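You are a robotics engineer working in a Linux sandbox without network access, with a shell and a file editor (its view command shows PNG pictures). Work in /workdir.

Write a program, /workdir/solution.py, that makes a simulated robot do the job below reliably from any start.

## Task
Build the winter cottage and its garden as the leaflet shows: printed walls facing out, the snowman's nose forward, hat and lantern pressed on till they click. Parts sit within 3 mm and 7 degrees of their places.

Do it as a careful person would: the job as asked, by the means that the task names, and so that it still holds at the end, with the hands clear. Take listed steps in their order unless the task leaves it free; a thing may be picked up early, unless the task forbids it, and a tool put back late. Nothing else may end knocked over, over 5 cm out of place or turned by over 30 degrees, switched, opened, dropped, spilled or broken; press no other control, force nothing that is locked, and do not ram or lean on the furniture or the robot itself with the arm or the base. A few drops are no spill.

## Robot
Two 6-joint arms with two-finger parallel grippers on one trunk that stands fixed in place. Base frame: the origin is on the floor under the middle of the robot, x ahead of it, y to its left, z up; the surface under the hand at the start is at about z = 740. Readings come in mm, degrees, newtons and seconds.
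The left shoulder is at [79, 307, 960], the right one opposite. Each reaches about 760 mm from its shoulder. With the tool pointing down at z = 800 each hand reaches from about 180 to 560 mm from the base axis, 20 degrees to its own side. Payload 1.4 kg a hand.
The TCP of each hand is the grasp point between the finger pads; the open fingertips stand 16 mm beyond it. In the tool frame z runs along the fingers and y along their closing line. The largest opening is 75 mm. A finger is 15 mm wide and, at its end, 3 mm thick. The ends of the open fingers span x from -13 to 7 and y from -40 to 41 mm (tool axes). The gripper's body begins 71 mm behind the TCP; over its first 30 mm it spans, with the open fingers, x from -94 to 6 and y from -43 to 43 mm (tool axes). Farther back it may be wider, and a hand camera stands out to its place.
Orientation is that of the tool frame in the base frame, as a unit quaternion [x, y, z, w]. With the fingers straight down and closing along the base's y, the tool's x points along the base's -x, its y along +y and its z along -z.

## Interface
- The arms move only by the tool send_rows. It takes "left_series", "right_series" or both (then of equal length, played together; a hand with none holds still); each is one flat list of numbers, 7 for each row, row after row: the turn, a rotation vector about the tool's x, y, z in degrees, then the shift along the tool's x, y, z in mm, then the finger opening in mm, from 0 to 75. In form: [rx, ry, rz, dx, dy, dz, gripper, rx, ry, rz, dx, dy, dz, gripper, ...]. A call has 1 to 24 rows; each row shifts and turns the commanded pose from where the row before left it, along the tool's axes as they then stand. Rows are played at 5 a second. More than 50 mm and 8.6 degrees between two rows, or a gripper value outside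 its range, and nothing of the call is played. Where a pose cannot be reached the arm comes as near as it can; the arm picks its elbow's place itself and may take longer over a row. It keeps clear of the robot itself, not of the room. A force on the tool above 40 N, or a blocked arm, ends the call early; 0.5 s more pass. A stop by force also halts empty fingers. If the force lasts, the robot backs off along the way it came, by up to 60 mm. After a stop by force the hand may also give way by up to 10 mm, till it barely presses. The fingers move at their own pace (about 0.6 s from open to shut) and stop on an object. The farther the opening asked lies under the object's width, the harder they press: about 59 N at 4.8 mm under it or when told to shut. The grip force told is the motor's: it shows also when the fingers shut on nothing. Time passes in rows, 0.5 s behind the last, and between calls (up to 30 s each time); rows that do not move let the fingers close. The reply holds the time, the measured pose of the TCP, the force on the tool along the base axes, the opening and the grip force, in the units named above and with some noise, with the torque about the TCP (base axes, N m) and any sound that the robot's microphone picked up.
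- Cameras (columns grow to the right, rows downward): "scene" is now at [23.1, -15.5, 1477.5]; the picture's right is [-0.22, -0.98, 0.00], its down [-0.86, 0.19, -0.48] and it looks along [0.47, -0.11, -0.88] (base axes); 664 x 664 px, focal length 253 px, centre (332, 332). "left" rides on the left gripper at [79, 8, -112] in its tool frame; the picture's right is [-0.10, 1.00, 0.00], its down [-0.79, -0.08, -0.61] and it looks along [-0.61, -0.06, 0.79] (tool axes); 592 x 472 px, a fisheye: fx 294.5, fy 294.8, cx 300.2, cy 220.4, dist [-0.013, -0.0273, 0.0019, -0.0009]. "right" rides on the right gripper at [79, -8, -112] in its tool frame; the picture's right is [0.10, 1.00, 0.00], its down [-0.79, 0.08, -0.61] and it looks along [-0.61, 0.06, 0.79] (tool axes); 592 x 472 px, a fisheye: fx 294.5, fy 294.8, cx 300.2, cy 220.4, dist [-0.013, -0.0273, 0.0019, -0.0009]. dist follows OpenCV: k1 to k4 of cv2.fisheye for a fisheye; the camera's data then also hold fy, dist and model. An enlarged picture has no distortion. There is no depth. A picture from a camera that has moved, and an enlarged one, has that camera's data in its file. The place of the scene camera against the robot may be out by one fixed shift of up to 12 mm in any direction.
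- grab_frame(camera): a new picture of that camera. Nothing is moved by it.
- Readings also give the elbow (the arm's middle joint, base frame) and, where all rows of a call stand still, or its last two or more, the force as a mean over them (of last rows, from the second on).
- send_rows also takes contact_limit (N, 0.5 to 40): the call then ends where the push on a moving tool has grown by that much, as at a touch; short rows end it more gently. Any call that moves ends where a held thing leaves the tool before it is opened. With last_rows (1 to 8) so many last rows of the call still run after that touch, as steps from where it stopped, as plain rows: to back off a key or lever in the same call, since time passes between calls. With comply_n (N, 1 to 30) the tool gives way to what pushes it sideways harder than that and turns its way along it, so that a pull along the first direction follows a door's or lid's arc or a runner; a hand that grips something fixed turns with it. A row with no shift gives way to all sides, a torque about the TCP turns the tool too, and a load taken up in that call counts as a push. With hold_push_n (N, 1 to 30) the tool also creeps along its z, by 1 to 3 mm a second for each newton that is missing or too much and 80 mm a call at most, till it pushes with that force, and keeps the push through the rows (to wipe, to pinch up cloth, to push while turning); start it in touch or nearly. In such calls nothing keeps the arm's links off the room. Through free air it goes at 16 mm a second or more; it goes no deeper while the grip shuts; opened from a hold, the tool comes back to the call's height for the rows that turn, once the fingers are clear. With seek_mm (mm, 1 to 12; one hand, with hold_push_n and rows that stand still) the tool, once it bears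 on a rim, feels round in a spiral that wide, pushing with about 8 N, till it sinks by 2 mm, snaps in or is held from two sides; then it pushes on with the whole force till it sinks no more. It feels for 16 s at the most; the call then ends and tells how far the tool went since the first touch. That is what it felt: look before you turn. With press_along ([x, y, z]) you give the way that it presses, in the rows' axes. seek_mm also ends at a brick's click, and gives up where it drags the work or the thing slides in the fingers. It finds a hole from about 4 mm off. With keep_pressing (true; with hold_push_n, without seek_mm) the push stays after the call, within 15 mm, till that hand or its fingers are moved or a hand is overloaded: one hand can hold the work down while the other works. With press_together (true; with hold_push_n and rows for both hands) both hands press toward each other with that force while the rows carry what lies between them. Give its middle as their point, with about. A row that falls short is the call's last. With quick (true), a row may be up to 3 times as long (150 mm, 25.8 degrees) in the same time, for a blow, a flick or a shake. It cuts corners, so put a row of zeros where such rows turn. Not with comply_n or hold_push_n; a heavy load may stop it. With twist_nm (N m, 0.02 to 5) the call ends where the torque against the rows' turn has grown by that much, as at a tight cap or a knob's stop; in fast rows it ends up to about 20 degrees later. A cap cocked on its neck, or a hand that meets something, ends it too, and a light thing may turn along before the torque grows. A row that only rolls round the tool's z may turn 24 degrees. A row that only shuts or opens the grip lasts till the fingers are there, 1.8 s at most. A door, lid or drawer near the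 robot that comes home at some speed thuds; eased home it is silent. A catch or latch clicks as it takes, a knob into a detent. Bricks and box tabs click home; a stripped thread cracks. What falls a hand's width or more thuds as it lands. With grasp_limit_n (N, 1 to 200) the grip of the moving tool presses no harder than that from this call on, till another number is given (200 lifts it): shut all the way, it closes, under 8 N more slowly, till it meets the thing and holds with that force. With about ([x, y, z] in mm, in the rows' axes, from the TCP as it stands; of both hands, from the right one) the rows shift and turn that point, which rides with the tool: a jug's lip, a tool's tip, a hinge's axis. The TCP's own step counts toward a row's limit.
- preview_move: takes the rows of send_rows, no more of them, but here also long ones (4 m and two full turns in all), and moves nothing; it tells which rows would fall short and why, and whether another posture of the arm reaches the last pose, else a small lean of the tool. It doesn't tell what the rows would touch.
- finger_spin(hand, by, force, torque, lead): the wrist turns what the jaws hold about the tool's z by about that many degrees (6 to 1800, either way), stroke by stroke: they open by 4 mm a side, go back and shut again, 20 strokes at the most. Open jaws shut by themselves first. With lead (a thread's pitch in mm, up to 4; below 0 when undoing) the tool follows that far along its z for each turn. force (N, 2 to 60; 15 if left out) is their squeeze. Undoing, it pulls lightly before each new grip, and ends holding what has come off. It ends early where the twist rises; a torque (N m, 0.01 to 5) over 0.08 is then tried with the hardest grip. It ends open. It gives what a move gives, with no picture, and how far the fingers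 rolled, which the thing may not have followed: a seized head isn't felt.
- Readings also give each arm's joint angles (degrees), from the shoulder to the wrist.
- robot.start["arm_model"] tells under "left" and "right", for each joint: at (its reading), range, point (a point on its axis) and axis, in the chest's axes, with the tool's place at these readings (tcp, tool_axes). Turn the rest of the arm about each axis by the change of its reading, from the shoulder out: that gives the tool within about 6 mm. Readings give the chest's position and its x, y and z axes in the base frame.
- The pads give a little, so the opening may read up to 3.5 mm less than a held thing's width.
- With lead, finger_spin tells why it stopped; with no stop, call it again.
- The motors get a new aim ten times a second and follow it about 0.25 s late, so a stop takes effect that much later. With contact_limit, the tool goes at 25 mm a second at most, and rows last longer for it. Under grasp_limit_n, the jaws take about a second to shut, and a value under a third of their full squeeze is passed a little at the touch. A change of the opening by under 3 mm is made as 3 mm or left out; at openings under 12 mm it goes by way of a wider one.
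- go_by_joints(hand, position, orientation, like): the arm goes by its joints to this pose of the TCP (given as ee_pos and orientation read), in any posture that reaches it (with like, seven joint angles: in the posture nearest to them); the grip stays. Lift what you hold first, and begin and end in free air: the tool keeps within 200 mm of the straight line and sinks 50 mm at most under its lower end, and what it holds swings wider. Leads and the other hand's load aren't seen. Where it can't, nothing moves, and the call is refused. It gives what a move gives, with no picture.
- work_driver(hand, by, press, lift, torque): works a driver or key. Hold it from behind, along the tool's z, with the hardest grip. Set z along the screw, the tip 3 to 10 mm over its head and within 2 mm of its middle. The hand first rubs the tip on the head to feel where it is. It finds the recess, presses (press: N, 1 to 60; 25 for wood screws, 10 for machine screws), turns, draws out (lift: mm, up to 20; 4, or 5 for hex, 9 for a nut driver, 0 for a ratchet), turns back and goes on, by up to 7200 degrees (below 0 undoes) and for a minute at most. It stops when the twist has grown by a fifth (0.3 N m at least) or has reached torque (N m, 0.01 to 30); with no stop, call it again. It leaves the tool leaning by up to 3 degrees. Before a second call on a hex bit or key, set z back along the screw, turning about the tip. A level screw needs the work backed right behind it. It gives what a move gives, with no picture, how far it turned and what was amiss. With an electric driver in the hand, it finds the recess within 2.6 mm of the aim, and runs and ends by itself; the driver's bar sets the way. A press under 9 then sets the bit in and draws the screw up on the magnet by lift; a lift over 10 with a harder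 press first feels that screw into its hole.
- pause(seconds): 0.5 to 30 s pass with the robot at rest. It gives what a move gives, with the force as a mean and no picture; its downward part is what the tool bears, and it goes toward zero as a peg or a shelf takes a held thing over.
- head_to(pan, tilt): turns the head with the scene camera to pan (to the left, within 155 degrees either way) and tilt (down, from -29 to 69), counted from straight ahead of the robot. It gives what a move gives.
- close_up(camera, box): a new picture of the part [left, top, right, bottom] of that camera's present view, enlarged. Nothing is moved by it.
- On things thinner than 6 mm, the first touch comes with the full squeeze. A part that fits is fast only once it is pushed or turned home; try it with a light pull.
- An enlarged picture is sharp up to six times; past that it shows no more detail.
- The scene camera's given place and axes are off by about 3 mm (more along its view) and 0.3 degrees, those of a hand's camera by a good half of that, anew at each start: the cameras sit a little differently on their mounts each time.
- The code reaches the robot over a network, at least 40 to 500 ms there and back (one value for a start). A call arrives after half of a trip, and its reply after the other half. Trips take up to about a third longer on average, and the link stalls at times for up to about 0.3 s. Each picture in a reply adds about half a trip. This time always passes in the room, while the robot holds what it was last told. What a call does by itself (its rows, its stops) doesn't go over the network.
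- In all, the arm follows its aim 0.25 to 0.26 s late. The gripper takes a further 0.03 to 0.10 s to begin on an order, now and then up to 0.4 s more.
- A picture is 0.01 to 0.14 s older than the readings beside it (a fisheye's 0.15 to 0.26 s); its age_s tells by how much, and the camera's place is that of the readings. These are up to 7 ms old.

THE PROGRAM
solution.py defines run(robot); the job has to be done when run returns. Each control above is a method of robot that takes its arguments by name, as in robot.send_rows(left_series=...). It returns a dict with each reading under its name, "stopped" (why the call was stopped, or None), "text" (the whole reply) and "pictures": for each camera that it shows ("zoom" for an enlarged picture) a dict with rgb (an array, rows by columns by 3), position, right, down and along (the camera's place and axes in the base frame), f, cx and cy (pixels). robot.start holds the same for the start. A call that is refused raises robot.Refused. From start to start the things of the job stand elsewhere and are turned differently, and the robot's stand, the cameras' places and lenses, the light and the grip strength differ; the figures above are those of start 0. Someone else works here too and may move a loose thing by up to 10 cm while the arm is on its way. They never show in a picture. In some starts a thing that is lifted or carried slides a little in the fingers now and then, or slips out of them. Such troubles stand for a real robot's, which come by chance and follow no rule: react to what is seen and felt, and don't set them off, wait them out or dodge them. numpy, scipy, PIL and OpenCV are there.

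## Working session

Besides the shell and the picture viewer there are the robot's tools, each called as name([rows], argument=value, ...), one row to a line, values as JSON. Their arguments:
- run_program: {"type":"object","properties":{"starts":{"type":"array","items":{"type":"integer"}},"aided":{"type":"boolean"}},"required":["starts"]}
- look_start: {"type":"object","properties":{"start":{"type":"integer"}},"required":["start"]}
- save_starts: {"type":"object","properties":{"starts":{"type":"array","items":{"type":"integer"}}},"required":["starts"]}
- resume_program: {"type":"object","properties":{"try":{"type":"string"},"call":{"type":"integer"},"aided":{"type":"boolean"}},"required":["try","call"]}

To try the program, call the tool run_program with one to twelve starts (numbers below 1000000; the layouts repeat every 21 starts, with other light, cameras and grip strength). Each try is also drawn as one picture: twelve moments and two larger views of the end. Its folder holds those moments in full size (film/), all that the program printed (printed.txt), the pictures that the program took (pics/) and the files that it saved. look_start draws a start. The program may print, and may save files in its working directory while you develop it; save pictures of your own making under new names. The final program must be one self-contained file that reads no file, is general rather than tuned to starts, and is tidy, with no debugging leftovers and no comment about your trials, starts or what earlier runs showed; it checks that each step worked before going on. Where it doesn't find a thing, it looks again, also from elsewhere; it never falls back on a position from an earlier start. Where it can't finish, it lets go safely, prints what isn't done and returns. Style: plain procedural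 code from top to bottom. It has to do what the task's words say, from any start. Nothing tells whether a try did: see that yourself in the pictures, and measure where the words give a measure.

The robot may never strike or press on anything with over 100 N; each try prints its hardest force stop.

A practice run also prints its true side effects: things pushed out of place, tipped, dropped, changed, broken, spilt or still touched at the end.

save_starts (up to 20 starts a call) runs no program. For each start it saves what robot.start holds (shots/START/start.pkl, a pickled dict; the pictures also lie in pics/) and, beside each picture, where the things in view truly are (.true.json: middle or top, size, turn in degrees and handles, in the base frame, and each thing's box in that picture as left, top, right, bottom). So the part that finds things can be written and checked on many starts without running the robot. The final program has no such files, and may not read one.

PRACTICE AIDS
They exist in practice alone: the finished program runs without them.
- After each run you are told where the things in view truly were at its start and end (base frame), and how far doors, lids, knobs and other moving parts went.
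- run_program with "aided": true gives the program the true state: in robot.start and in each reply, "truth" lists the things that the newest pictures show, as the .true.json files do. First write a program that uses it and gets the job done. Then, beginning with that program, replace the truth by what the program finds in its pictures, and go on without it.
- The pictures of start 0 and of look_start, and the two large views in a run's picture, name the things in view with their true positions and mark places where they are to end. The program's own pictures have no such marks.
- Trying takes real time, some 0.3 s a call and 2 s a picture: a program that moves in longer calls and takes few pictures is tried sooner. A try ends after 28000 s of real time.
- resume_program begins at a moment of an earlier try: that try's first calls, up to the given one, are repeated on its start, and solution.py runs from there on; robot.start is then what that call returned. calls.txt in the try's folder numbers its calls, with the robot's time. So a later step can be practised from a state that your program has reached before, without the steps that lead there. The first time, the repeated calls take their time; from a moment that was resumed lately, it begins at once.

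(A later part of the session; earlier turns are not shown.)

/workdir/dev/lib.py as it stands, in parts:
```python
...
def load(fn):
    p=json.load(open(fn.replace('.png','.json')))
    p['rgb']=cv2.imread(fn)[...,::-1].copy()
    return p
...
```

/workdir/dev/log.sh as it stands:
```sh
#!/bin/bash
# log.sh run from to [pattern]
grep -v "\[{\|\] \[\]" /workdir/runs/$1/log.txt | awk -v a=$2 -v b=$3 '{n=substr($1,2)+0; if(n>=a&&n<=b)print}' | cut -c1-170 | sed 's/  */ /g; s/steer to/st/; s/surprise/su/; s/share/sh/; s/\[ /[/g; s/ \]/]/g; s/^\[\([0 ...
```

run_program(starts=[13,16,2,15], aided=true)

```text
start 13: the program ran to its end; ended at 645 s after 378 calls; force stops 0; side effects: none; picture: runs/019_start13/film.png
truly, at the start (base frame, mm): snowy garden base middle [470.0, -60.0, 749.0], turned -90.0 degrees; door gable middle [518.0, 258.0, 800.0], turned -90.0 degrees; window gable middle [558.0, 258.0, 800.0], turned -90.0 degrees; side wall middle [438.0, 258.0, 780.0], turned -90.0 degrees; side wall middle [478.0, 258.0, 780.0], turned -90.0 degrees; picket fence middle [438.0, 154.0, 767.0], turned -90.0 degrees; picket fence middle [478.0, 154.0, 767.0], turned -90.0 degrees; picket fence middle [518.0, 154.0, 767.0], turned -90.0 degrees; picket fence middle [558.0, 154.0, 767.0], turned -90.0 degrees; cottage roof middle [301.0, 184.0, 778.0], turned -18.0 degrees; battery tea light middle [330.0, 13.0, 758.0], turned -85.0 degrees; green paper tree middle [594.0, -191.0, 788.0], turned 3.0 degrees; teal paper tree middle [693.0, -326.0, 779.0], turned 136.0 degrees; gold paper tree middle [320.0, -208.0, 770.0], turned 3.0 degrees; snowman body middle [712.0, -447.0, 772.0], turned -165.0 degrees; snowman head middle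 [358.0, -353.0, 749.0], turned 156.0 degrees
truly, at the end (base frame, mm): snowy garden base middle [505.0, -205.0, 749.0], turned -84.0 degrees; door gable middle [502.0, -205.0, 802.0], turned -84.0 degrees; window gable middle [460.0, -92.0, 802.0], turned 6.0 degrees; side wall middle [542.0, -228.0, 787.0], turned 8.0 degrees; side wall middle [536.0, -163.0, 782.0], turned -174.0 degrees; picket fence middle [439.0, 153.0, 767.0], turned -90.0 degrees; picket fence middle [479.0, 153.0, 767.0], turned -90.0 degrees; picket fence middle [519.0, 154.0, 767.0], turned -90.0 degrees; picket fence middle [559.0, 154.0, 767.0], turned -90.0 degrees; cottage roof middle [566.0, 28.0, 778.0], turned -84.0 degrees; green paper tree middle [610.0, -196.0, 788.0], turned 19.0 degrees; teal paper tree middle [693.0, -326.0, 779.0], turned 136.0 degrees; gold paper tree middle [320.0, -208.0, 770.0], turned 3.0 degrees; snowman body middle [712.0, -447.0, 772.0], turned -165.0 degrees; snowman head middle [358.0, -353.0, 749.0], turned 156.0 degrees; lamp post middle [535.0, -512.0, 775.0], turned 69.0 degrees

start 16: the program ran to its end; ended at 430 s after 232 calls; force stops 0; side effects: none; picture: runs/019_start16/film.png
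truly, at the start (base frame, mm): snowy garden base middle [438.0, 4.0, 749.0], turned -91.0 degrees; door gable middle [522.0, 303.0, 800.0], turned -91.0 degrees; window gable middle [562.0, 302.0, 800.0], turned -91.0 degrees; side wall middle [442.0, 305.0, 780.0], turned -91.0 degrees; side wall middle [482.0, 304.0, 780.0], turned -91.0 degrees; picket fence middle [440.0, 201.0, 767.0], turned -91.0 degrees; picket fence middle [480.0, 200.0, 767.0], turned -91.0 degrees; picket fence middle [520.0, 199.0, 767.0], turned -91.0 degrees; picket fence middle [560.0, 198.0, 767.0], turned -91.0 degrees; cottage roof middle [323.0, 234.0, 778.0], turned -118.0 degrees; battery tea light middle [285.0, -152.0, 758.0], turned -152.0 degrees; green paper tree middle [271.0, -224.0, 788.0], turned -51.0 degrees; teal paper tree middle [550.0, -265.0, 784.0], turned -90.0 degrees; gold paper tree middle [665.0, -260.0, 770.0], turned -63.0 degrees; snowman body middle [331.0, -225.0, 772.0], turned -135.0 degrees; snowman head middle [343.0, -317.0, 749.0], turned 57.0 degrees
truly, at the end (base frame, mm): snowy garden base middle [438.0, 4.0, 749.0], turned -91.0 degrees; door gable middle [522.0, 303.0, 800.0], turned -91.0 degrees; window gable middle [562.0, 302.0, 800.0], turned -91.0 degrees; side wall middle [442.0, 305.0, 780.0], turned -91.0 degrees; side wall middle [482.0, 304.0, 780.0], turned -91.0 degrees; picket fence middle [402.0, -113.0, 769.0], turned -1.0 degrees; picket fence middle [407.0, 121.0, 769.0], turned -2.0 degrees; picket fence middle [520.0, 199.0, 767.0], turned -91.0 degrees; picket fence middle [560.0, 198.0, 767.0], turned -91.0 degrees; cottage roof middle [323.0, 234.0, 778.0], turned -118.0 degrees; battery tea light middle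 [285.0, -152.0, 758.0], turned -152.0 degrees; green paper tree middle [496.0, 97.0, 796.0], turned -2.0 degrees; teal paper tree middle [492.0, -92.0, 787.0], turned -71.0 degrees; gold paper tree middle [424.0, 82.0, 778.0], turned -25.0 degrees; snowman body middle [331.0, -225.0, 772.0], turned -135.0 degrees; snowman head middle [343.0, -317.0, 749.0], turned 57.0 degrees

start 2: the program ran to its end; ended at 507 s after 309 calls; force stops 1, the hardest at 40 N; side effects: none; picture: runs/019_start2/film.png
truly, at the start (base frame, mm): snowy garden base middle [436.0, -49.0, 749.0], turned -95.0 degrees; door gable middle [456.0, 260.0, 800.0], turned -87.0 degrees; window gable middle [495.0, 262.0, 800.0], turned -87.0 degrees; side wall middle [376.0, 255.0, 780.0], turned -87.0 degrees; side wall middle [416.0, 258.0, 780.0], turned -87.0 degrees; picket fence middle [382.0, 151.0, 767.0], turned -87.0 degrees; picket fence middle [422.0, 154.0, 767.0], turned -87.0 degrees; picket fence middle [462.0, 156.0, 767.0], turned -87.0 degrees; picket fence middle [502.0, 159.0, 767.0], turned -87.0 degrees; cottage roof middle [259.0, 193.0, 778.0], turned -86.0 degrees; battery tea light middle [248.0, 28.0, 758.0], turned -26.0 degrees; green paper tree middle [291.0, -320.0, 788.0], turned -99.0 degrees; teal paper tree middle [304.0, -235.0, 779.0], turned -44.0 degrees; snowman body middle [309.0, -401.0, 772.0], turned -17.0 degrees; snowman head middle [280.0, -138.0, 749.0], turned 177.0 degrees; lamp post middle [508.0, -304.0, 780.0], turned -142.0 degrees
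truly, at the end (base frame, mm): snowy garden base middle [447.0, -49.0, 749.0], turned -92.0 degrees; door gable middle [456.0, 260.0, 800.0], turned -87.0 degrees; window gable middle [495.0, 262.0, 800.0], turned -87.0 degrees; side wall middle [376.0, 255.0, 780.0], turned -87.0 degrees; side wall middle [416.0, 258.0, 780.0], turned -87.0 degrees; picket fence middle [382.0, 151.0, 767.0], turned -87.0 degrees; picket fence middle [422.0, 154.0, 767.0], turned -87.0 degrees; picket fence middle [462.0, 156.0, 767.0], turned -87.0 degrees; picket fence middle [502.0, 159.0, 767.0], turned -87.0 degrees; cottage roof middle [259.0, 193.0, 778.0], turned -86.0 degrees; battery tea light middle [248.0, 28.0, 758.0], turned -26.0 degrees; green paper tree middle [228.0, -303.0, 750.0], turned -107.0 degrees; teal paper tree middle [258.0, -191.0, 750.0], turned 168.0 degrees; gold paper tree middle [655.0, -399.0, 770.0], turned -4.0 degrees; snowman body middle [412.0, -118.0, 780.0], turned 30.0 degrees; snowman head middle [319.0, -105.0, 749.0], turned -100.0 degrees

start 15: the program ran to its end; ended at 414 s after 264 calls; force stops 0; side effects: none; picture: runs/019_start15/film.png
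truly, at the start (base frame, mm): snowy garden base middle [489.0, -45.0, 749.0], turned -92.0 degrees; door gable middle [511.0, 255.0, 800.0], turned -88.0 degrees; window gable middle [551.0, 256.0, 800.0], turned -88.0 degrees; side wall middle [431.0, 253.0, 780.0], turned -88.0 degrees; side wall middle [471.0, 254.0, 780.0], turned -88.0 degrees; picket fence middle [434.0, 149.0, 767.0], turned -88.0 degrees; picket fence middle [474.0, 150.0, 767.0], turned -88.0 degrees; picket fence middle [514.0, 151.0, 767.0], turned -88.0 degrees; picket fence middle [554.0, 152.0, 767.0], turned -88.0 degrees; cottage roof middle [332.0, 194.0, 778.0], turned -66.0 degrees; battery tea light middle [296.0, -11.0, 758.0], turned 107.0 degrees; green paper tree middle [346.0, -323.0, 788.0], turned 42.0 degrees; teal paper tree middle [360.0, -245.0, 779.0], turned -71.0 degrees; gold paper tree middle [563.0, -472.0, 770.0], turned 128.0 degrees; snowman body middle [675.0, -349.0, 772.0], turned 51.0 degrees; snowman head middle [267.0, 49.0, 749.0], turned 136.0 degrees
truly, at the end (base frame, mm): snowy garden base middle [489.0, -45.0, 749.0], turned -92.0 degrees; door gable middle [511.0, 255.0, 800.0], turned -88.0 degrees; window gable middle [551.0, 256.0, 800.0], turned -88.0 degrees; side wall middle [431.0, 253.0, 780.0], turned -88.0 degrees; side wall middle [471.0, 254.0, 780.0], turned -88.0 degrees; picket fence middle [434.0, 149.0, 767.0], turned -88.0 degrees; picket fence middle [474.0, 150.0, 767.0], turned -88.0 degrees; picket fence middle [514.0, 151.0, 767.0], turned -88.0 degrees; picket fence middle [554.0, 152.0, 767.0], turned -88.0 degrees; cottage roof middle [332.0, 194.0, 778.0], turned -66.0 degrees; battery tea light middle [296.0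, -11.0, 758.0], turned 107.0 degrees; green paper tree middle [346.0, -323.0, 788.0], turned 42.0 degrees; teal paper tree middle [360.0, -245.0, 779.0], turned -71.0 degrees; gold paper tree middle [563.0, -472.0, 770.0], turned 128.0 degrees; snowman body middle [453.0, -114.0, 780.0], turned 80.0 degrees; snowman head middle [449.0, -114.0, 797.0], turned -92.0 degrees
```

```bash
cd /workdir; for s in 13 16 2 15; do echo == $s; dev/log.sh 019_start$s 0 999 "IN |RESULT|GAVE|LOST|STOP|CRASH|NO PLAN|TEXT|search" | tr '\n' ';'; echo; done; dev/log.sh 019_start16 50 130
```

```text
== 13
59 IN tea light attempt 0 high -1.4;63 RESULT tea light True;184 GAVE UP window gable;202 search window gable 0.07008376092621135 [116.61 -381.5 741.82] None;202 RESULT window gable False;216 GAVE UP door gable;233 search door gable 0.08111025817852958 [115.83 -16.95 741.67] None;233 RESULT door gable False;247 GAVE UP side wall 1;264 search side wall 1 0.04929799406836447 [176.86 -114.47 741.49] None;264 RESULT side wall 1 False;274 GAVE UP side wall 2;291 search side wall 2 0.050240947333135666 [175.73 -28.29 741.51] None;291 RESULT side wall 2 False;304 GAVE UP roof;319 search roof 0.40194628490456025 [492.64 -19.34 758.03] None;329 search roof 0.649627636303273 [547.99 37. 758.15] None;375 RESULT roof False;
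== 16
59 IN green tree attempt 0 high 0.6;63 RESULT green tree True;87 IN teal tree attempt 0 high -0.7;91 RESULT teal tree True;122 IN gold tree attempt 1 high 1.1;126 RESULT gold tree True;145 IN gate post 1 attempt 0 high -0.2;149 RESULT gate post 1 True;178 IN gate post 2 attempt 1 high -0.3;182 RESULT gate post 2 True;204 IN fence 1 attempt 0 high 0.8;208 RESULT fence 1 True;225 IN fence 2 attempt 0 high 0.1;229 RESULT fence 2 True;
== 2
55 IN snowman body attempt 0 high -1.4;59 RESULT snowman body True;75 IN lamp post attempt 0 high -0.7;79 RESULT lamp post True;130 TEXT heard: snap;130 IN lantern attempt 3 high -1.1;134 RESULT lantern True;194 NO PLAN snowman head;194 RESULT snowman head False;251 STOPPED stopped in row 3 (right hand): the arm was blocked (forearm on something outside); the commanded pose is now the measured one;253 STOPPED stopped in row 7 (right hand): the arm was blocked (forearm on something outside); the commanded pose is now the measured one;255 STOPPED stopped in row 5 (right hand): the force on the tool passed its limit at 40 N (the readings are from after the stop); the commanded pose is now the mea;257 STOPPED stopped in row 6 (right hand): the arm was blocked (forearm on something outside); the commanded pose is now the measured one;291 search hat 0.45051892009151734 [202.13 -245.05 739.97] None;303 search hat 0.4520107627762267 [202.14 -245.05 739.97] None;306 RESULT hat False;
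== 15
62 IN snowman body attempt 0 high -1.5;66 RESULT snowman body True;93 IN lamp post attempt 1 high -1.1;97 RESULT lamp post True;148 TEXT heard: snap;148 IN lantern attempt 3 high -1.3;152 RESULT lantern True;184 IN snowman head attempt 1 high -1.7;188 RESULT snowman head True;208 GAVE UP hat;222 GAVE UP hat;237 search hat 0.7136175545238798 [386.22 -120.38 739.98] None;249 GAVE UP hat;263 search hat 0.52305532118093 [534.97 -119.15 768.48] None;263 NO PLAN hat;263 RESULT hat False;
50 fit base sh 0.98 n 483 su 1.3 d [0.8 2.2 -0.8] [0.3 -0.2 0.2]
50 fit held green tree sh 0.44 n 154 col 0.59 su 1.6 d [-1.1 0.7 0.9] [-1.5 -1.4 -0.]
50 fit held green tree sh 0.65 n 150 col 0.45 su 1.8 d [-4.9 2.3 3.8] [-2.6 -4.1 -0.1]
52 fit base sh 0.98 n 366 su 0.5 d [-0.3 -0.4 -0.2] [-0.1 0.1 -0.]
52 inch 0.99 [1. 0. 0.1 0. -0. -0.]
53 inch 1.77 [-0.2 -1.7 -0.2 0. 0. 0.1] asked [0. 0.5 -0.7 0.84 0. 0.4] got [-0.12 0.52 -0.58 0.68 -0.2 0.6]
54 inch 1.05 [0.8 0.6 0.2 0.1 -0. -0.1] asked [0. -0.25 0. 0. 0.22 -0.77] got [-0.01 -0.28 -0.12 0.11 0.51 -1.2]
55 inch 0.69 [0.7 0.2 -0. 0.1 0. 0.] asked [0. 0.25 0. 0. 0. 0.77] got [-0.03 0.18 0. 0.01 -0.13 0.81]
56 inch 0.56 [0.5 -0.1 0. 0.1 0. 0.1] asked [0. 0. 0. 0. 0. 0.37] got [-0.04 -0.06 0.01 -0.01 -0.09 0.3]
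57 dip to [0. 0. 10. 0. 0.] off [-0. 1.4 8.1]
58 st [-0. 1.4 4.] off [-0.1 0.2 5.7] [0.8, -0.8, 1.0] 27.6
59 st [-0.1 0.1 -2.] off [-1.3 0. 0.6] [-0.6, 1.2, 7.6] 27.3
59 IN green tree attempt 0 high 0.6
63 fit green tree sh 0.61 n 163 col 0.81 su 1.1 d [0.2 0.4 0.] [-0.7 0.8 0.]
63 RESULT green tree True
64 CHECKPOINT teal tree cpu 10
64 plan teal tree right goal 0.6 [5. 61. 55. 54. 89. -5.]
68 fit holder sh 0.73 n 360 su 1.4 d [2.2 -1.9 -1.1] [-0.2 -0.2 0.1]
69 fit teal tree sh 0.69 n 128 col 0.90 su 1.5 d [0.4 0.2 0.4] [0.2 -1. -0.]
70 inch 1.83 [-0.4 0.2 1.8 -0.1 -0. -0.1]
71 inch 2.70 [0.5 -1.4 2.2 -0.1 -0.1 0.] asked [0. 0. 0.35 -0.42 0. -0.28] got [-0.19 -0.11 0.11 -0.21 -0.1 -1.]
72 inch 4.19 [-2.5 1.3 -3.1 0. 0.1 -0.] asked [0. 0.25 0. 0. -0.39 0.28] got [0.06 0.59 0.16 -0.04 -0.69 0.6]
73 inch 2.10 [0.8 -0.1 1.9 -0. -0. -0.] asked [0. 0. -0.7 0.42 0.44 0.] got [0. -0.17 -0.89 0.61 0.5 -0.1]
74 inch 0.80 [0.3 0.7 -0.2 -0. 0. -0.1] asked [0. 0.25 0. 0. 0. 0.28] got [0.05 0.32 -0.09 -0.02 -0.01 0.6]
75 gripped teal tree 23.1 15.2
79 fit base sh 0.98 n 596 su 0.7 d [-0.2 -0.3 -0.9] [-0.1 0.1 0.]
79 fit held teal tree sh 0.75 n 124 col 0.56 su 0.9 d [-1.1 -0.4 -0.5] [-0.2 -0.3 -0.]
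81 fit base sh 0.98 n 489 su 0.7 d [-0.1 0.1 0.1] [0.1 0.1 0.]
81 inch 0.80 [0.3 -0.7 0.1 -0. 0. 0.1]
82 inch 1.55 [1.4 -0.5 0.1 0. 0. -0.1] asked [0. 0. 0. 0. 0. 0.65] got [0.15 0.07 -0.2 -0.03 0.08 0.91]
83 inch 0.71 [0.5 0.5 -0.2 0.1 -0. -0.1] asked [0. -0.25 0.7 -0.42 -0.23 0.37] got [0.07 -0.07 0.66 -0.52 -0.29 0.4]
84 inch 0.55 [-0.5 -0.1 0.1 0.1 0. -0.] asked [0. -0.25 0. 0. 0. -0.28] got [0.03 -0.45 0.34 -0.07 0.09 -0.7]
85 dip to [0. 0. 10. 0. 0.] off [-0.4 -0.3 8.2]
86 st [-0.4 -0.3 4.] off [-0. 0.1 2.8] [1.1, 0.1, 2.3] 23.1
87 st [-0. 0.1 -2.] off [-0.4 -0.6 -0.7] [-5.8, -2.8, 4.8] 23.1
87 IN teal tree attempt 0 high -0.7
91 fit teal tree sh 0.69 n 129 col 0.82 su 1.8 d [-0.4 0.5 1.6] [-2. 0.7 0.]
91 RESULT teal tree True
92 CHECKPOINT gold tree cpu 11
92 plan gold tree right goal 2.2 [4. 75. 33. 42. 87. -5.]
94 near gold tree 0.82 [6. 0. 0.]
95 fit gold tree sh 0.62 n 155 col 0.77 su 1.4 d [-0.5 1.1 0.7] [-0.2 -0. 0.1]
96 inch 1.87 [-1.7 0. 0.8 -0. 0. 0.]
97 inch 3.74 [2.2 -0.5 2.9 -0. -0.1 -0.] asked [0. 0. 0.35 -0.84 0. 0.] got [-0.08 -0.07 -0.03 -0.84 -0. 0.]
98 inch 5.08 [-3.5 -0.3 -3.7 0. 0.1 -0.1] asked [0. 0.25 0. 0.42 0. 0.74] got [-0.01 0.57 -0.1 1.01 0. 0.9]
99 inch 1.28 [0. 0.6 1.1 0. 0. -0.1] asked [0. 0. -0.7 0. 0. 0.] got [0.06 -0.15 -0.58 0.01 0.01 -0.]
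100 gripped gold tree 21.1 9.8
104 fit base sh 0.98 n 406 su 0.7 d [-0.5 1.1 0.7] [0.2 0. 0.1]
104 fit held gold tree sh 0.73 n 135 col 0.55 su 0.8 d [-0.2 0.1 0.6] [1.3 -1. 0.]
106 fit base sh 0.98 n 338 su 0.5 d [-0.3 0. -0.3] [-0. 0. 0.]
106 inch 1.91 [1.4 -1.2 -0.2 -0. 0. 0.]
107 inch 0.92 [-0.6 0.7 0. 0.1 0.1 -0.] asked [0. 0. 0. 0. -0.39 0.66] got [0.01 -0.05 -0.15 0.16 -0.5 1.]
108 inch 0.77 [-0.6 0.4 0.1 0. 0.1 0.1] asked [0. 0. 0. 0. 0. -0.66] got [0.08 -0.04 -0.02 0.07 0.1 -1.1]
109 inch 0.72 [0.5 -0.5 0. -0. 0. 0.2] asked [0. 0. 0. 0. 0. -0.74] got [-0.05 0.04 -0.02 0.01 0.02 -0.91]
110 inch 0.61 [-0.4 0.4 0. 0. 0.1 0.1] asked [0. 0. 0. 0. 0. 0.66] got [0.05 0.01 -0.01 -0.01 -0.02 0.81]
111 dip to [0. 0. 10. 0. 0.] off [-0.6 0.3 9.1]
112 st [-0.6 0.3 4.] off [3.7 0.7 7.4] [1.6, 0.6, 3.3] 21.1
113 st [2. 0.6 16.] off [2. 1.9 16.3] [-0.3, -1.8, -2.0] 21.1
116 fit base sh 0.98 n 383 su 0.9 d [-0.1 0.3 0.8] [-0. -0.1 0.]
116 fit held gold tree sh 0.65 n 138 col 0.42 su 1.6 d [-0. -0.2 -0.5] [-2.9 2.7 -0.4]
116 inch 3.69 [-2.1 -3. -0.4 -0.5 0.4 -0.]
117 inch 2.58 [-2.4 -0.6 -0.2 -0.4 0.4 -0.1] asked [0. -0.25 0. -0.84 0. 0.27] got [-0.16 -0.09 -0.03 -0.33 -0.08 0.7]
118 inch 1.75 [1.7 0. -0. -0.4 0.2 -0.] asked [0. -0.25 0.7 -1.26 0.21 -0.64] got [-0.09 -0.14 0.37 -1.21 0.49 -1.]
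119 inch 0.64 [0.4 -0.2 -0.1 -0.3 0.3 -0.1] asked [0. -0.25 0.35 0. -0.21 0.64] got [-0.1 -0.14 0.27 -0.01 -0.49 0.8]
120 dip to [0. -2. 10.9 0. -5.] off [0.4 -2.4 12.1]
121 st [0. 0. 4.] off [-2.4 0.5 2.4] [-2.9, -2.6, 3.4] 20.5
122 st [-1.2 0.3 -2.] off [-2.6 0.5 1.1] [-3.6, -3.9, 8.9] 20.5
122 IN gold tree attempt 1 high 1.1
126 fit gold tree sh 0.64 n 124 col 0.57 su 1.1 d [0. -0.3 2.5] [-0.5 0.6 -0.]
126 RESULT gold tree True
127 CHECKPOINT gate post 1 cpu 13
127 plan gate post 1 right goal 0.4 [14. 43. 91. 41. 91. 13.]
129 fit holder sh 0.87 n 359 su 0.7 d [-1.6 -0.3 -0.8] [-0. 0.2 -0.1]
130 fit gate post 1 sh 0.88 n 90 col 0.85 su 1.0 d [-0.5 0.1 -0.1] [-0.1 -0.3 -0.]
```

```bash
cd /workdir; dev/log.sh 019_start13 64 186 | grep -v "inch" | cut -c1-130 | head -90
```

```text
64 CHECKPOINT window gable cpu 10
64 plan window gable left base 18.2 [5. 59. 53. 67. 80. -84.]
69 fit rack sh 0.79 n 1424 su 0.7 d [1.1 -0.4 1.9] [0.1 -0.2 0.]
70 fit window gable sh 0.84 n 175 col 0.00 su 0.4 d [0.1 0.1 0.] [0. -0.1 0.]
75 gripped window gable 2.4 33.4
80 fit base sh 0.95 n 739 su 0.7 d [0.2 0.4 -0.6] [0.1 -0. -0.1]
80 fit held window gable sh 0.82 n 148 col 0.00 su 2.0 d [-1.6 0.6 -0.8] [-0.3 -3.1 1.5]
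82 fit base sh 0.97 n 474 su 1.1 d [0.5 -0.3 0.4] [-0.2 -0. 0.2]
90 dip to [2.5 -2.2 11.5 -4. -5.] off [5.5 -4.5 14.4]
91 st [0. 0. 4.] off [6.4 -0.3 13.3] [-4.1, 1.6, 6.4] 2.4
92 st [6.4 -0.3 16.] off [7.2 -2.1 16.2] [-11.3, 5.9, -0.6] 2.4
95 fit base sh 0.95 n 706 su 0.6 d [0.5 -0.4 0.7] [-0.1 -0.1 -0.]
95 fit held window gable sh 0.84 n 150 col 0.00 su 0.5 d [-0.4 0. -0.3] [0. -0.8 0.]
99 dip to [2.5 2.2 11.5 -4. 5.] off [4.6 1. 13.8]
100 st [0. 0. 4.] off [-0.6 -6.1 12.] [-6.3, 3.4, 4.4] 2.4
101 st [-0.6 -6.1 16.] off [-0.2 -5.9 15.5] [-9.6, 6.9, -1.3] 2.4
104 fit base sh 0.95 n 795 su 0.7 d [-0.2 0.4 -0.8] [0.1 0.1 -0.]
104 fit held window gable sh 0.86 n 150 col 0.00 su 0.2 d [-0. -0.1 -0.2] [-0. 0. -0.1]
106 dip to [-2.5 -2.2 11.5 4. -5.] off [-1. -2.9 14.4]
107 st [0. 0. 4.] off [-0. -2.9 13.1] [-2.5, 1.5, 3.6] 2.4
108 st [-0. -2.9 16.] off [-0.9 -3.3 15.5] [-7.0, 4.1, -0.6] 2.4
111 fit base sh 0.93 n 691 su 0.7 d [-0.7 0.3 0.2] [0.1 0.1 -0.1]
111 fit held window gable sh 0.81 n 150 col 0.00 su 0.1 d [0.1 -0.1 -0.1] [-0. 0. 0.]
114 dip to [-2.5 2.2 11.5 4. 5.] off [-2.4 1.5 14.3]
115 st [0. 0. 4.] off [2.8 -7.4 13.2] [7.8, -2.7, 4.8] 2.4
116 st [2.8 -7.4 16.] off [1.8 -6.3 14.7] [-6.1, 4.0, -1.1] 2.4
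119 fit base sh 0.95 n 773 su 0.5 d [0.6 -0.1 0.5] [-0.1 -0.1 -0.]
119 fit held window gable sh 0.84 n 150 col 0.00 su 0.1 d [0. -0. -0.1] [0. 0. 0.]
123 dip to [2.5 -2.2 11.5 -4. -5.] off [2.6 -2.9 13.1]
124 st [0. 0. 4.] off [3.5 2. 12.1] [-7.8, 4.6, 3.9] 2.4
125 st [3.5 2. 16.] off [2.7 2.6 15.5] [-6.5, 3.3, -0.2] 2.4
128 fit base sh 0.95 n 686 su 0.5 d [0.3 -0.4 0.1] [-0.1 -0. 0.1]
128 fit held window gable sh 0.83 n 150 col 0.00 su 0.1 d [0. 0. -0.1] [-0. 0. -0.]
129 dip to [2.5 2.2 11.5 -4. 5.] off [3.1 1.6 13.4]
130 st [0. 0. 4.] off [-0.7 0.3 3.6] [-6.5, 2.2, 1.5] 2.4
131 st [-0.4 0.2 -2.] off [-0.3 0. 3.3] [2.7, -3.5, 6.0] 2.4
132 st [0 0 -2 0 0] off [-1.2 -0.1 2.7] [-5.2, 2.0, 2.5] 2.4
133 st [-1.2 -0.1 16.] off [-0.2 -0.3 15.7] [-6.7, 2.9, -3.1] 2.4
136 fit base sh 0.95 n 788 su 0.5 d [-0.2 -0.2 -0.3] [-0. 0.1 0.]
136 fit held window gable sh 0.82 n 150 col 0.00 su 0.1 d [-0. -0. -0.] [0. -0.1 -0.]
137 dip to [-2.5 -2.2 11.5 4. -5.] off [-2.3 -3.2 13.9]
138 st [0. 0. 4.] off [0. -0.2 4.3] [6.0, -2.6, 0.5] 2.4
139 st [0. -0.1 -2.] off [-0. 0.5 3.2] [3.7, -2.3, 8.8] 2.4
140 st [0 0 -2 0 0] off [-0.3 -0.7 3.4] [6.3, -1.8, 4.0] 2.4
141 st [-0.3 -0.7 16.] off [0.3 -1.2 15.2] [-2.0, 0.3, -1.8] 2.4
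144 fit base sh 0.94 n 676 su 0.7 d [-0.3 0.4 -0.1] [0.1 0.1 -0.1]
144 fit held window gable sh 0.81 n 150 col 0.00 su 0.1 d [0. 0. -0.1] [0. -0. 0.1]
148 dip to [-2.5 2.2 11.5 4. 5.] off [-1.6 1.7 14.]
149 st [0. 0. 4.] off [-1. -2.6 4.1] [2.8, 0.0, 0.9] 2.4
150 st [-0.5 -1.3 -2.] off [-0.3 -0.6 3.] [-1.4, -0.6, 6.9] 2.4
151 st [0 0 -2 0 0] off [-0.4 -0.9 3.3] [3.0, -1.1, 5.5] 2.4
152 st [-0.4 -0.9 16.] off [-0.4 0.6 13.3] [-5.0, 2.6, -3.2] 2.4
155 fit base sh 0.95 n 762 su 0.4 d [0.5 0. 0.2] [-0.1 -0. 0.]
155 fit held window gable sh 0.84 n 150 col 0.00 su 0.1 d [0. -0. -0.1] [-0. -0. -0.]
159 dip to [2.5 -2.2 11.5 -4. -5.] off [2.7 -1.9 13.3]
160 st [0. 0. 4.] off [1.1 1.7 3.3] [-8.3, 4.3, 0.5] 2.4
161 st [0.5 0.8 -2.] off [-0.3 -0.6 2.7] [5.5, -3.6, 8.7] 2.4
162 st [0 0 -2 0 0] off [-0.1 -1.1 3.2] [6.6, -3.4, 4.2] 2.4
163 st [-0.1 -1.1 16.] off [1.1 -2.6 15.8] [1.2, -0.3, -2.6] 2.4
166 fit base sh 0.94 n 691 su 1.2 d [1. -0.8 -0.1] [-0.1 -0.1 0.]
166 fit held window gable sh 0.83 n 150 col 0.00 su 0.1 d [-0.1 0.1 -0.1] [0. -0. 0.]
168 dip to [2.5 2.2 11.5 -4. 5.] off [3.8 1.7 13.8]
169 st [0. 0. 4.] off [-1.4 0.3 3.7] [-6.8, 3.3, 1.3] 2.4
170 st [-0.7 0.2 -2.] off [-0.6 1. 3.4] [1.4, -0.6, 5.5] 2.4
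171 st [0 0 -2 0 0] off [-1. -0.6 3.7] [6.3, -3.2, 5.1] 2.4
172 st [-1. -0.6 16.] off [-0.4 -1.1 14.4] [-0.7, 0.3, -2.9] 2.4
175 fit base sh 0.75 n 760 su 2.7 d [0.6 -0.9 -1.7] [0.1 0. 0.1]
175 fit held window gable sh 0.86 n 150 col 0.00 su 0.2 d [-0.1 0.1 -0.2] [0.1 -0. 0.1]
177 dip to [-2.5 -2.2 11.5 4. -5.] off [-1.1 -4.1 15.6]
178 st [0. 0. 4.] off [-0.7 -1.7 7.2] [6.8, -4.2, -0.6] 2.4
179 st [-0.4 -0.9 -2.] off [-1. -1.1 4.] [-7.5, 3.5, 5.6] 2.4
180 st [0 0 -2 0 0] off [0.2 -0.6 4.9] [8.5, -3.8, 4.1] 2.4
181 st [0.2 -0.6 16.] off [0.2 -0.9 15.1] [-2.9, 1.9, -3.9] 2.4
184 fit base sh 0.18 n 705 su 1.0 d [-1.1 -0.5 -0.8] [0.1 0.1 -0.1]
184 fit base sh 0.41 n 692 su 2.8 d [1.5 -2.5 -3.3] [0.4 0.4 -0.1]
184 GAVE UP window gable
185 st [0 0 0] off [1.6 1. 13.6] [6.1, -3.3, 5.2] 2.4
```

```bash
cd /workdir; dev/log.sh 019_start15 98 224 | grep -v "inch" | cut -c1-130 | head -90
```

```text
98 CHECKPOINT lantern cpu 12
98 plan lantern right goal 10.5 [19. 34. 120. 28. 77. 84.]
103 near lantern 0.55 [0. 0. 0.]
104 fit lantern sh 0.64 n 124 col 0.72 su 0.8 d [-0.9 0.1 -0.4] [-0. 0.1 3.2]
107 gripped lantern 15.7 40.4
112 fit base sh 0.90 n 328 su 0.6 d [-0.7 -0.4 -0.1] [0.1 0.1 -0.]
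112 fit lamp post sh 0.56 n 49 col 0.00 su 0.9 d [-0.1 0.3 -0.] [-0. -0. -0.]
112 fit held lantern sh 0.72 n 72 col 0.30 su 2.4 d [-0.9 -0.3 2.7] [1.5 0.4 -0.]
114 fit base sh 0.83 n 347 su 0.7 d [0. 0.6 0.2] [0. -0.1 0.]
118 dip to [0. 0. 5.5 0. 0.] off [1.5 -0.6 5.3]
119 st [1.5 -0.6 -0.5] off [6.3 1. 5.3] [-3.4, -2.0, 3.3] 15.7
120 st [6.6 1.1 11.5] off [7.1 1.6 12.2] [1.1, -0.1, -6.1] 15.7
123 fit base sh 0.83 n 351 su 0.7 d [-0. -0.6 -0.1] [-0. -0. -0.1]
123 fit lamp post sh 0.55 n 59 col 0.00 su 0.2 d [0.1 -0. -0.] [-0. 0. -0.]
123 fit held lantern sh 0.69 n 67 col 0.32 su 1.0 d [-0.9 -0.4 -0.5] [0.9 -0. 0.]
127 dip to [0. 0. 5.5 0. 0.] off [1.9 -1.6 5.3]
128 st [1.9 -1.6 -0.5] off [5.8 -0.3 4.9] [-2.5, -3.4, 3.8] 15.7
129 st [5.5 -0.3 11.5] off [8. -0. 15.5] [-0.7, 0.4, -4.3] 15.7
132 fit base sh 0.83 n 350 su 0.5 d [-0.2 0.2 0.1] [0.1 0. 0.]
132 fit lamp post sh 0.48 n 58 col 0.00 su 0.3 d [0.1 -0.1 -0.] [0. 0. -0.]
132 fit held lantern sh 0.69 n 70 col 0.31 su 0.4 d [-0.3 -0.3 -0.1] [0.3 0. 0.]
135 dip to [0.9 0. 5.5 0. 0.] off [1.3 0.5 4.8]
136 st [1.3 0.5 -0.5] off [3.7 1.4 4.8] [-3.3, -2.9, 5.3] 15.7
137 st [3.2 1.4 11.5] off [3.2 1. 12.5] [0.3, -1.5, -6.5] 15.7
140 fit base sh 0.85 n 351 su 0.3 d [0.2 -0.3 0.] [-0. -0. -0.1]
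140 fit lamp post sh 0.56 n 49 col 0.00 su 0.2 d [0. 0. -0.] [-0. -0. -0.]
140 fit held lantern sh 0.68 n 67 col 0.30 su 0.1 d [0.1 0.1 0.] [0. -0.1 -0.]
144 dip to [-0.9 0. 5.5 0. 0.] off [-3.1 -0.2 0.3]
145 st [-3.1 -0.2 -0.5] off [-3.2 -0.6 -0.1] [0.5, -0.9, 1.6] 15.7
146 st [-1.6 -0.3 -2.] off [-0.6 0.3 -1.1] [-1.3, -0.2, 6.4] 15.7
147 st [-0.6 0.3 -1.] off [-1.2 -2.3 0.7] [2.8, 2.6, -2.6] 15.7
148 TEXT heard: snap
148 st [-1.2 -2.3 -1.] off [0.2 -1. -1.3] [-1.0, 1.4, 1.0] 15.7
148 IN lantern attempt 3 high -1.3
152 fit lantern sh 0.64 n 88 col 0.74 su 1.2 d [0.4 -0.6 -1.] [0. -0.2 0.]
152 RESULT lantern True
153 CHECKPOINT snowman head cpu 14
153 plan snowman head left goal 5.6 [41. 32. 119. 31. 60. -93.]
158 near snowman head 0.62 [0. 0. 0.]
159 fit snowman head sh 0.81 n 99 col 0.70 su 2.0 d [-1.8 -1.4 -1.1] [0.1 0. -0.1]
162 gripped snowman head 20.3 23.6
167 fit base sh 0.96 n 556 su 1.0 d [0.7 -0.4 0.3] [0. 0. 0.1]
167 fit snowman body sh 0.78 n 124 col 0.84 su 1.7 d [-0.6 -0.2 -0.] [0. 0. 0.]
167 fit held snowman head sh 0.72 n 82 col 0.16 su 0.6 d [0.4 -0.3 0.4] [-0. -0.7 -0.4]
169 fit base sh 0.97 n 493 su 0.8 d [0.3 0.2 -0.4] [-0. 0. 0.]
172 dip to [0 0 24 0 0] off [0.9 -2.5 22.3]
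173 st [0.9 -2.5 18.] off [0.7 -3.8 22.3] [-5.0, 8.7, 1.5] 20.3
174 st [-0.6 -3.7 30.] off [-1.8 -2.4 27.2] [-5.5, 6.1, -0.1] 20.3
177 fit base sh 0.96 n 527 su 1.4 d [0.4 -0.4 1.5] [-0.1 -0.1 0.]
177 fit snowman body sh 0.83 n 119 col 0.28 su 0.2 d [-0.1 -0. -0.] [0. 0. 0.]
177 fit held snowman head sh 0.75 n 82 col 0.40 su 0.7 d [0.7 -0. -0.5] [-0.2 0.3 -0.]
181 dip to [0 0 24 0 0] off [0.3 3.2 17.3]
182 st [0.3 3.2 18.] off [-1.8 5.2 16.3] [2.9, -4.7, 0.3] 20.3
183 st [0. 0. 9.3] off [-1.1 -0.4 6.] [6.2, -7.3, 1.4] 20.3
184 st [-0.5 -0.2 -2.] off [-1.2 -0.5 -1.7] [5.9, -7.9, 5.1] 20.3
184 IN snowman head attempt 1 high -1.7
188 fit snowman head sh 0.87 n 81 col 0.39 su 3.5 d [-0.1 -2. -1.] [1. 1.1 -0.1]
188 RESULT snowman head True
189 CHECKPOINT hat cpu 15
189 plan hat right goal 3.1 [3. 17. 142. 14. 83. -47.]
193 near hat 0.68 [0. 0. 0.]
194 fit hat sh 0.84 n 113 col 0.66 su 0.7 d [-0.7 0.5 -0.5] [0.1 0.1 0.]
202 gripped hat 12.8 35.8
206 fit base sh 0.87 n 409 su 1.2 d [1.1 -0.4 -0.5] [0.1 -0. -0.1]
206 fit snowman body sh 0.63 n 39 col 0.00 su 0.5 d [0.2 0. 0.] [-0. -0. -0.]
206 fit held hat sh 0.97 n 35 col 0.36 su 1.4 d [0.6 0.7 -0.7] [1.3 -2.2 0.]
208 fit base sh 0.38 n 355 su 1.0 d [0.9 -0.4 0.2] [-0. -0.1 -0.]
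208 fit base sh 0.42 n 360 su 0.5 d [2.1 4.3 0.2] [0.1 0. 0.5]
208 GAVE UP hat
209 st [0 0 0] off [2.3 0.2 1.1] [0.0, 1.1, 2.9] 12.8
212 plan hat right goal 4.7 [25. 43. 79. 47. 89. -3.]
214 near hat 0.78 [0. 0. 0.]
215 fit hat sh 0.77 n 113 col 0.74 su 1.4 d [-0.5 0.9 0.6] [0. -0. 0.]
218 gripped hat 12.8 35.3
222 fit base sh 0.41 n 377 su 1.3 d [1.6 -0.6 1.1] [0.1 -0.2 -0.2]
222 fit base sh 0.44 n 375 su 0.8 d [2.9 0.6 -0.9] [-0.1 0.2 0.1]
222 GAVE UP hat
223 st [0 0 0] off [1.9 -0.5 5.3] [-1.9, -1.2, 5.5] 12.8
```

```bash
cd /workdir; sed -n 170,174p runs/019_start15/calls.txt | cut -c1-300; dev/log.sh 019_start15 169 181 "inch|dip"; dev/log.sh 019_start15 114 118 "inch|dip"; ls runs/019_start15 | grep -v fit_ | tr '\n' ' '
```

```text
170 288.1 s send_rows
171 289.2 s send_rows
172 290.7 s send_rows
173 291.9 s send_rows
174 293.0 s send_rows
169 inch 0.61 [0.2 0.5 -0.2 -0. 0. 0.]
170 inch 1.14 [0.3 1. -0.3 -0.1 0.1 0.2] asked [0. 0. 0. 0. 0. 0.74] got [0.2 -0.02 0.12 0.14 0.09 1.]
171 inch 0.53 [-0.4 0.2 -0.1 -0.1 0.1 0.2] asked [0. -0.25 0. 0. -0.19 0.74] got [0.05 -0.26 0.31 -0.2 -0.31 0.5]
172 dip to [0 0 24 0 0] off [0.9 -2.5 22.3]
177 inch 1.72 [-1.5 -0.4 -0.7 -0.1 0. -0.]
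178 inch 1.32 [1. 0. 0.9 0. -0. -0.] asked [0. -0.25 -0.35 0. 0.39 -0.37] got [-0.01 -0.51 -0.91 0.32 0.6 -0.4]
179 inch 1.74 [-1. 1.1 -0.9 -0. -0. 0.] asked [0. 0.5 0.35 0. -0.17 0.58] got [0.02 0.27 1.74 -0.8 -0.4 0.6]
180 inch 0.62 [0.3 -0.5 0.2 -0.1 -0.1 -0.1] asked [0. -0.5 0. -0.42 0. -0.21] got [-0.02 -0.76 0.27 -0.8 0.1 -0.7]
181 dip to [0 0 24 0 0] off [0.3 3.2 17.3]
114 inch 0.96 [0.9 0.2 -0. -0. -0.1 -0.]
115 inch 2.52 [-1.5 2. 0.3 0. 0. -0.] asked [0. -0.5 0. 0.84 0. 0.77] got [-0.11 -0.61 0.05 0.61 -0.09 0.8]
116 inch 0.71 [0.5 0.5 -0. -0. -0.1 -0.1] asked [0. 0.5 0. -0.42 0.73 -0.4] got [0.05 0.75 0.03 -1.03 0.82 -0.6]
117 inch 0.46 [0.4 0.2 -0. -0. -0.1 -0.1] asked [0. -0.25 0. 0.42 0. 0.] got [-0.04 -0.12 -0.01 0.29 -0.01 0.1]
118 dip to [0. 0. 5.5 0. 0.] off [1.5 -0.6 5.3]
calls.txt cp_153.pkl cp_189.pkl cp_264.pkl cp_39.pkl cp_67.pkl cp_98.pkl film film.png fits.pkl log.txt pics printed.txt solution.py # NOTES (dev only)
```

```bash
cd /workdir/dev; cat e11.py e12.py; ls ../runs | tail -12; ls ../runs/017*/ ../runs/018*/
```

```text
def experiment(robot):
    cell = begin(robot)
    LOG = []
    def send(tag, rows):
        rows = np.array([list(r) + [75] for r in rows], float).ravel().tolist()
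        r = robot.send_rows(left_series=rows, right_series=rows)
        LOG.append((tag, {k: v for k, v in r.items() if k != "pictures"}))
        pickle.dump(LOG, open("log.pkl", "wb"))
    arm = cell["arms"]["right"]
    follow(cell, arm, between(tool_pose(arm), pose(DOWN, (545, -220, 900)), eased(8)))
    Z = [[0] * 6] * 5
    X = lambda d: [0, 0, 0, d, 0, 0]
    Y = lambda d: [0, 0, 0, 0, d, 0]
    send("degauss", [[0, 0, 0, a * 0.8, a * 0.6, a] for a in np.diff(np.hstack([0, 9 * 0.8 ** np.arange(16) * (-1) ** np.arange(16), 0]))] + Z)
    for k in range(6): send("zero", Z)
    send("x-", [X(-1)] + Z)
    for k in range(20): send("x stair", [X(0.1)] + Z)
    send("x-", [X(-1)] + Z)
    for k in range(8): send("x wiggle", [X(1), X(-1)] + Z)
    for k in range(5): send("x saw", [X(0.15), X(0.15), X(-0.3)] * 6 + Z)
    send("y-", [Y(-0.8)] + Z)
    for k in range(16): send("y stair", [Y(0.1)] + Z)
    for k in range(10): send("big", [[0, 0, 0, 6, 6, -8], [0] * 6, [0, 0, 0, -3, -3, 4], [0, 0, 0, -3, -3, 4]] + Z)
def experiment(robot):
    cell = begin(robot)
    LOG = []
    arm = cell["arms"]["right"]
    follow(cell, arm, between(tool_pose(arm), pose(DOWN, (470, -220, 900)), eased(8)))
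    E = np.eye(6)
    def direct(a):
        T = forward("right", a); arm["aim"] = a
        note_reply(arm, robot.go_by_joints(hand="right", position=T[:3, 3].tolist(), orientation=Rotation.from_matrix(T[:3, :3]).as_quat().tolist(), like=np.insert(a, 2, 0).tolist()))
    def log(j, tag):
        LOG.append((j, tag, arm["aim"], arm["q"], DEV["t"])); pickle.dump(LOG, open("log.pkl", "wb"))
    for j, step, band in ((3, 0.08, 0.6), (3, -0.08, -0.6), (2, 0.08, 0.6), (2, -0.08, -0.6), (1, 0.08, 1.0), (5, 0.08, 0.6), (0, 0.05, 0.3)):
        direct(arm["q"] + E[j] * band)
        for k in range(13):
            direct(arm["aim"] + E[j] * step); log(j, "%+.2f" % step)
    rng = np.random.default_rng(0)
    for k in range(14):
        direct(arm["q"] + rng.choice([-1, 1], 6) * (FRICTION + rng.uniform(1, 3, 6))); log(6, "big")
015_start13
015_start15
015_start16
015_start8
015_start9
016_start13
017_start13
018_start13
019_start13
019_start15
019_start16
019_start2
../runs/017_start13/:
calls.txt
film
film.png
log.pkl
pics
printed.txt
solution.py

../runs/018_start13/:
calls.txt
film
film.png
log.pkl
pics
printed.txt
solution.py
```

```bash
cd /workdir; python3 - <<'EOF'
import pickle,numpy as np
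np.set_printoptions(precision=2,suppress=True,linewidth=200,formatter={'float':lambda x:'%5.2f'%x})
L=pickle.load(open('runs/018_start13/log.pkl','rb'))
q0=L[0][3]
print(q0)
for k,(j,tag,aim,q,t) in enumerate(L):
    if j in (2,) and k%2==0 or j==6: print(j+1,tag,'aim',aim-q0,'q',q-q0,'lag',aim-q,'%.1f'%t)
EOF
```

```text
[10.18 45.46 59.57 75.30 89.91 10.30]
3 +0.08 aim [ 0.04  0.07  0.94 -0.09 -0.02  0.00] q [-0.00 -0.04  0.93 -0.20  0.00 -0.00] lag [ 0.04  0.11  0.01  0.11 -0.02  0.00] 31.6
3 +0.08 aim [ 0.04  0.07  1.10 -0.09 -0.02  0.00] q [ 0.05  0.00  1.21 -0.19 -0.02  0.01] lag [-0.01  0.07 -0.11  0.10  0.01 -0.00] 33.3
3 +0.08 aim [ 0.04  0.07  1.26 -0.09 -0.02  0.00] q [ 0.09  0.02  1.64 -0.27 -0.00 -0.00] lag [-0.06  0.06 -0.38  0.18 -0.01  0.00] 35.0
3 +0.08 aim [ 0.04  0.07  1.42 -0.09 -0.02  0.00] q [ 0.07 -0.01  1.65 -0.40 -0.03  0.01] lag [-0.03  0.09 -0.23  0.31  0.02 -0.00] 36.7
3 +0.08 aim [ 0.04  0.07  1.58 -0.09 -0.02  0.00] q [ 0.07 -0.03  1.71 -0.43 -0.03  0.01] lag [-0.04  0.11 -0.13  0.34  0.02 -0.01] 38.3
3 +0.08 aim [ 0.04  0.07  1.74 -0.09 -0.02  0.00] q [ 0.04 -0.01  1.66 -0.09 -0.02  0.00] lag [-0.01  0.08  0.08  0.00  0.00 -0.00] 40.0
3 +0.08 aim [ 0.04  0.07  1.90 -0.09 -0.02  0.00] q [ 0.05 -0.04  1.71 -0.13 -0.02  0.01] lag [-0.02  0.11  0.19  0.04  0.01 -0.00] 41.7
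3 -0.08 aim [ 0.05 -0.04  0.95 -0.13 -0.02  0.01] q [ 0.04  0.01  1.32 -0.08 -0.02  0.00] lag [ 0.02 -0.05 -0.37 -0.05 -0.01  0.00] 44.2
3 -0.08 aim [ 0.05 -0.04  0.79 -0.13 -0.02  0.01] q [ 0.09  0.05  1.11 -0.04  0.00  0.00] lag [-0.03 -0.09 -0.32 -0.09 -0.03  0.01] 45.9
3 -0.08 aim [ 0.05 -0.04  0.63 -0.13 -0.02  0.01] q [ 0.07  0.03  1.03 -0.10  0.01 -0.00] lag [-0.01 -0.07 -0.40 -0.03 -0.03  0.01] 47.6
3 -0.08 aim [ 0.05 -0.04  0.47 -0.13 -0.02  0.01] q [ 0.08  0.06  0.52 -0.04  0.00  0.00] lag [-0.03 -0.10 -0.05 -0.09 -0.03  0.01] 49.3
3 -0.08 aim [ 0.05 -0.04  0.31 -0.13 -0.02  0.01] q [ 0.08  0.04  0.50 -0.23  0.01 -0.00] lag [-0.02 -0.07 -0.19  0.10 -0.03  0.01] 51.0
3 -0.08 aim [ 0.05 -0.04  0.15 -0.13 -0.02  0.01] q [ 0.04  0.05  0.44 -0.19 -0.02  0.00] lag [ 0.01 -0.08 -0.29  0.07 -0.01  0.00] 52.6
7 big aim [ 1.97  4.55  4.04 -2.99 -2.94 -1.33] q [ 1.87  3.63  3.82 -2.69 -2.23 -0.79] lag [ 0.10  0.92  0.22 -0.30 -0.71 -0.53] 89.8
7 big aim [ 4.83  5.60  0.86 -0.86  0.98 -3.32] q [ 4.52  5.10  1.09 -1.01  0.19 -3.00] lag [ 0.31  0.50 -0.23  0.15  0.79 -0.32] 90.7
7 big aim [ 3.03  1.86 -1.70 -3.72 -2.06 -6.43] q [ 3.44  3.34 -1.34 -3.38 -1.43 -5.79] lag [-0.41 -1.48 -0.36 -0.34 -0.63 -0.64] 91.6
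7 big aim [ 6.06  6.02 -3.11 -0.46  1.11 -3.73] q [ 5.71  5.11 -3.05 -0.67  0.69 -4.00] lag [ 0.35  0.90 -0.06  0.22  0.42  0.26] 92.5
7 big aim [ 3.75  2.07 -0.91  2.00 -1.47 -1.77] q [ 4.03  3.29 -0.88  1.52 -1.01 -2.20] lag [-0.27 -1.22 -0.02  0.47 -0.46  0.42] 93.3
7 big aim [ 2.62  6.86 -3.96 -0.43  2.22 -0.64] q [ 2.95  5.94 -3.39 -0.04  1.78 -1.19] lag [-0.33  0.92 -0.57 -0.40  0.45  0.55] 94.2
7 big aim [ 5.78  3.58 -1.78 -2.33  3.65 -2.81] q [ 5.51  5.39 -2.86 -1.34  3.20 -2.30] lag [ 0.27 -1.81  1.08 -0.99  0.46 -0.52] 95.1
7 big aim [ 7.15  9.17 -0.63 -3.03  5.94  1.00] q [ 6.82  8.21 -1.19 -2.48  5.19  0.70] lag [ 0.33  0.97  0.56 -0.55  0.75  0.29] 96.0
7 big aim [ 4.73  5.07 -4.68  0.90  2.79 -2.25] q [ 5.10  6.35 -3.67  0.11  3.30 -1.80] lag [-0.37 -1.29 -1.01  0.79 -0.51 -0.45] 96.9
7 big aim [ 3.03  2.98 -6.59  3.45  1.59  1.10] q [ 3.23  3.95 -6.04  3.11  2.09  0.60] lag [-0.20 -0.97 -0.55  0.35 -0.50  0.50] 97.8
7 big aim [ 6.20  7.81 -2.63  4.89  5.51 -2.62] q [ 5.82  6.92 -3.07  4.42  4.79 -2.50] lag [ 0.38  0.89  0.44  0.47  0.72 -0.12] 98.7
7 big aim [ 2.98 10.67 -5.11  1.86  2.42 -5.80] q [ 3.20 10.02 -4.58  2.49  2.80 -5.60] lag [-0.22  0.65 -0.52 -0.63 -0.37 -0.20] 99.5
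7 big aim [ 4.50  6.68 -3.05  5.49  0.29 -2.30] q [ 4.05  7.76 -3.24  4.82  0.88 -2.69] lag [ 0.44 -1.08  0.19  0.67 -0.58  0.39] 100.4
7 big aim [ 2.12  5.00 -6.67  7.42  2.87 -4.62] q [ 2.51  6.21 -6.17  7.03  2.30 -4.30] lag [-0.38 -1.21 -0.50  0.39  0.58 -0.32] 101.3
```

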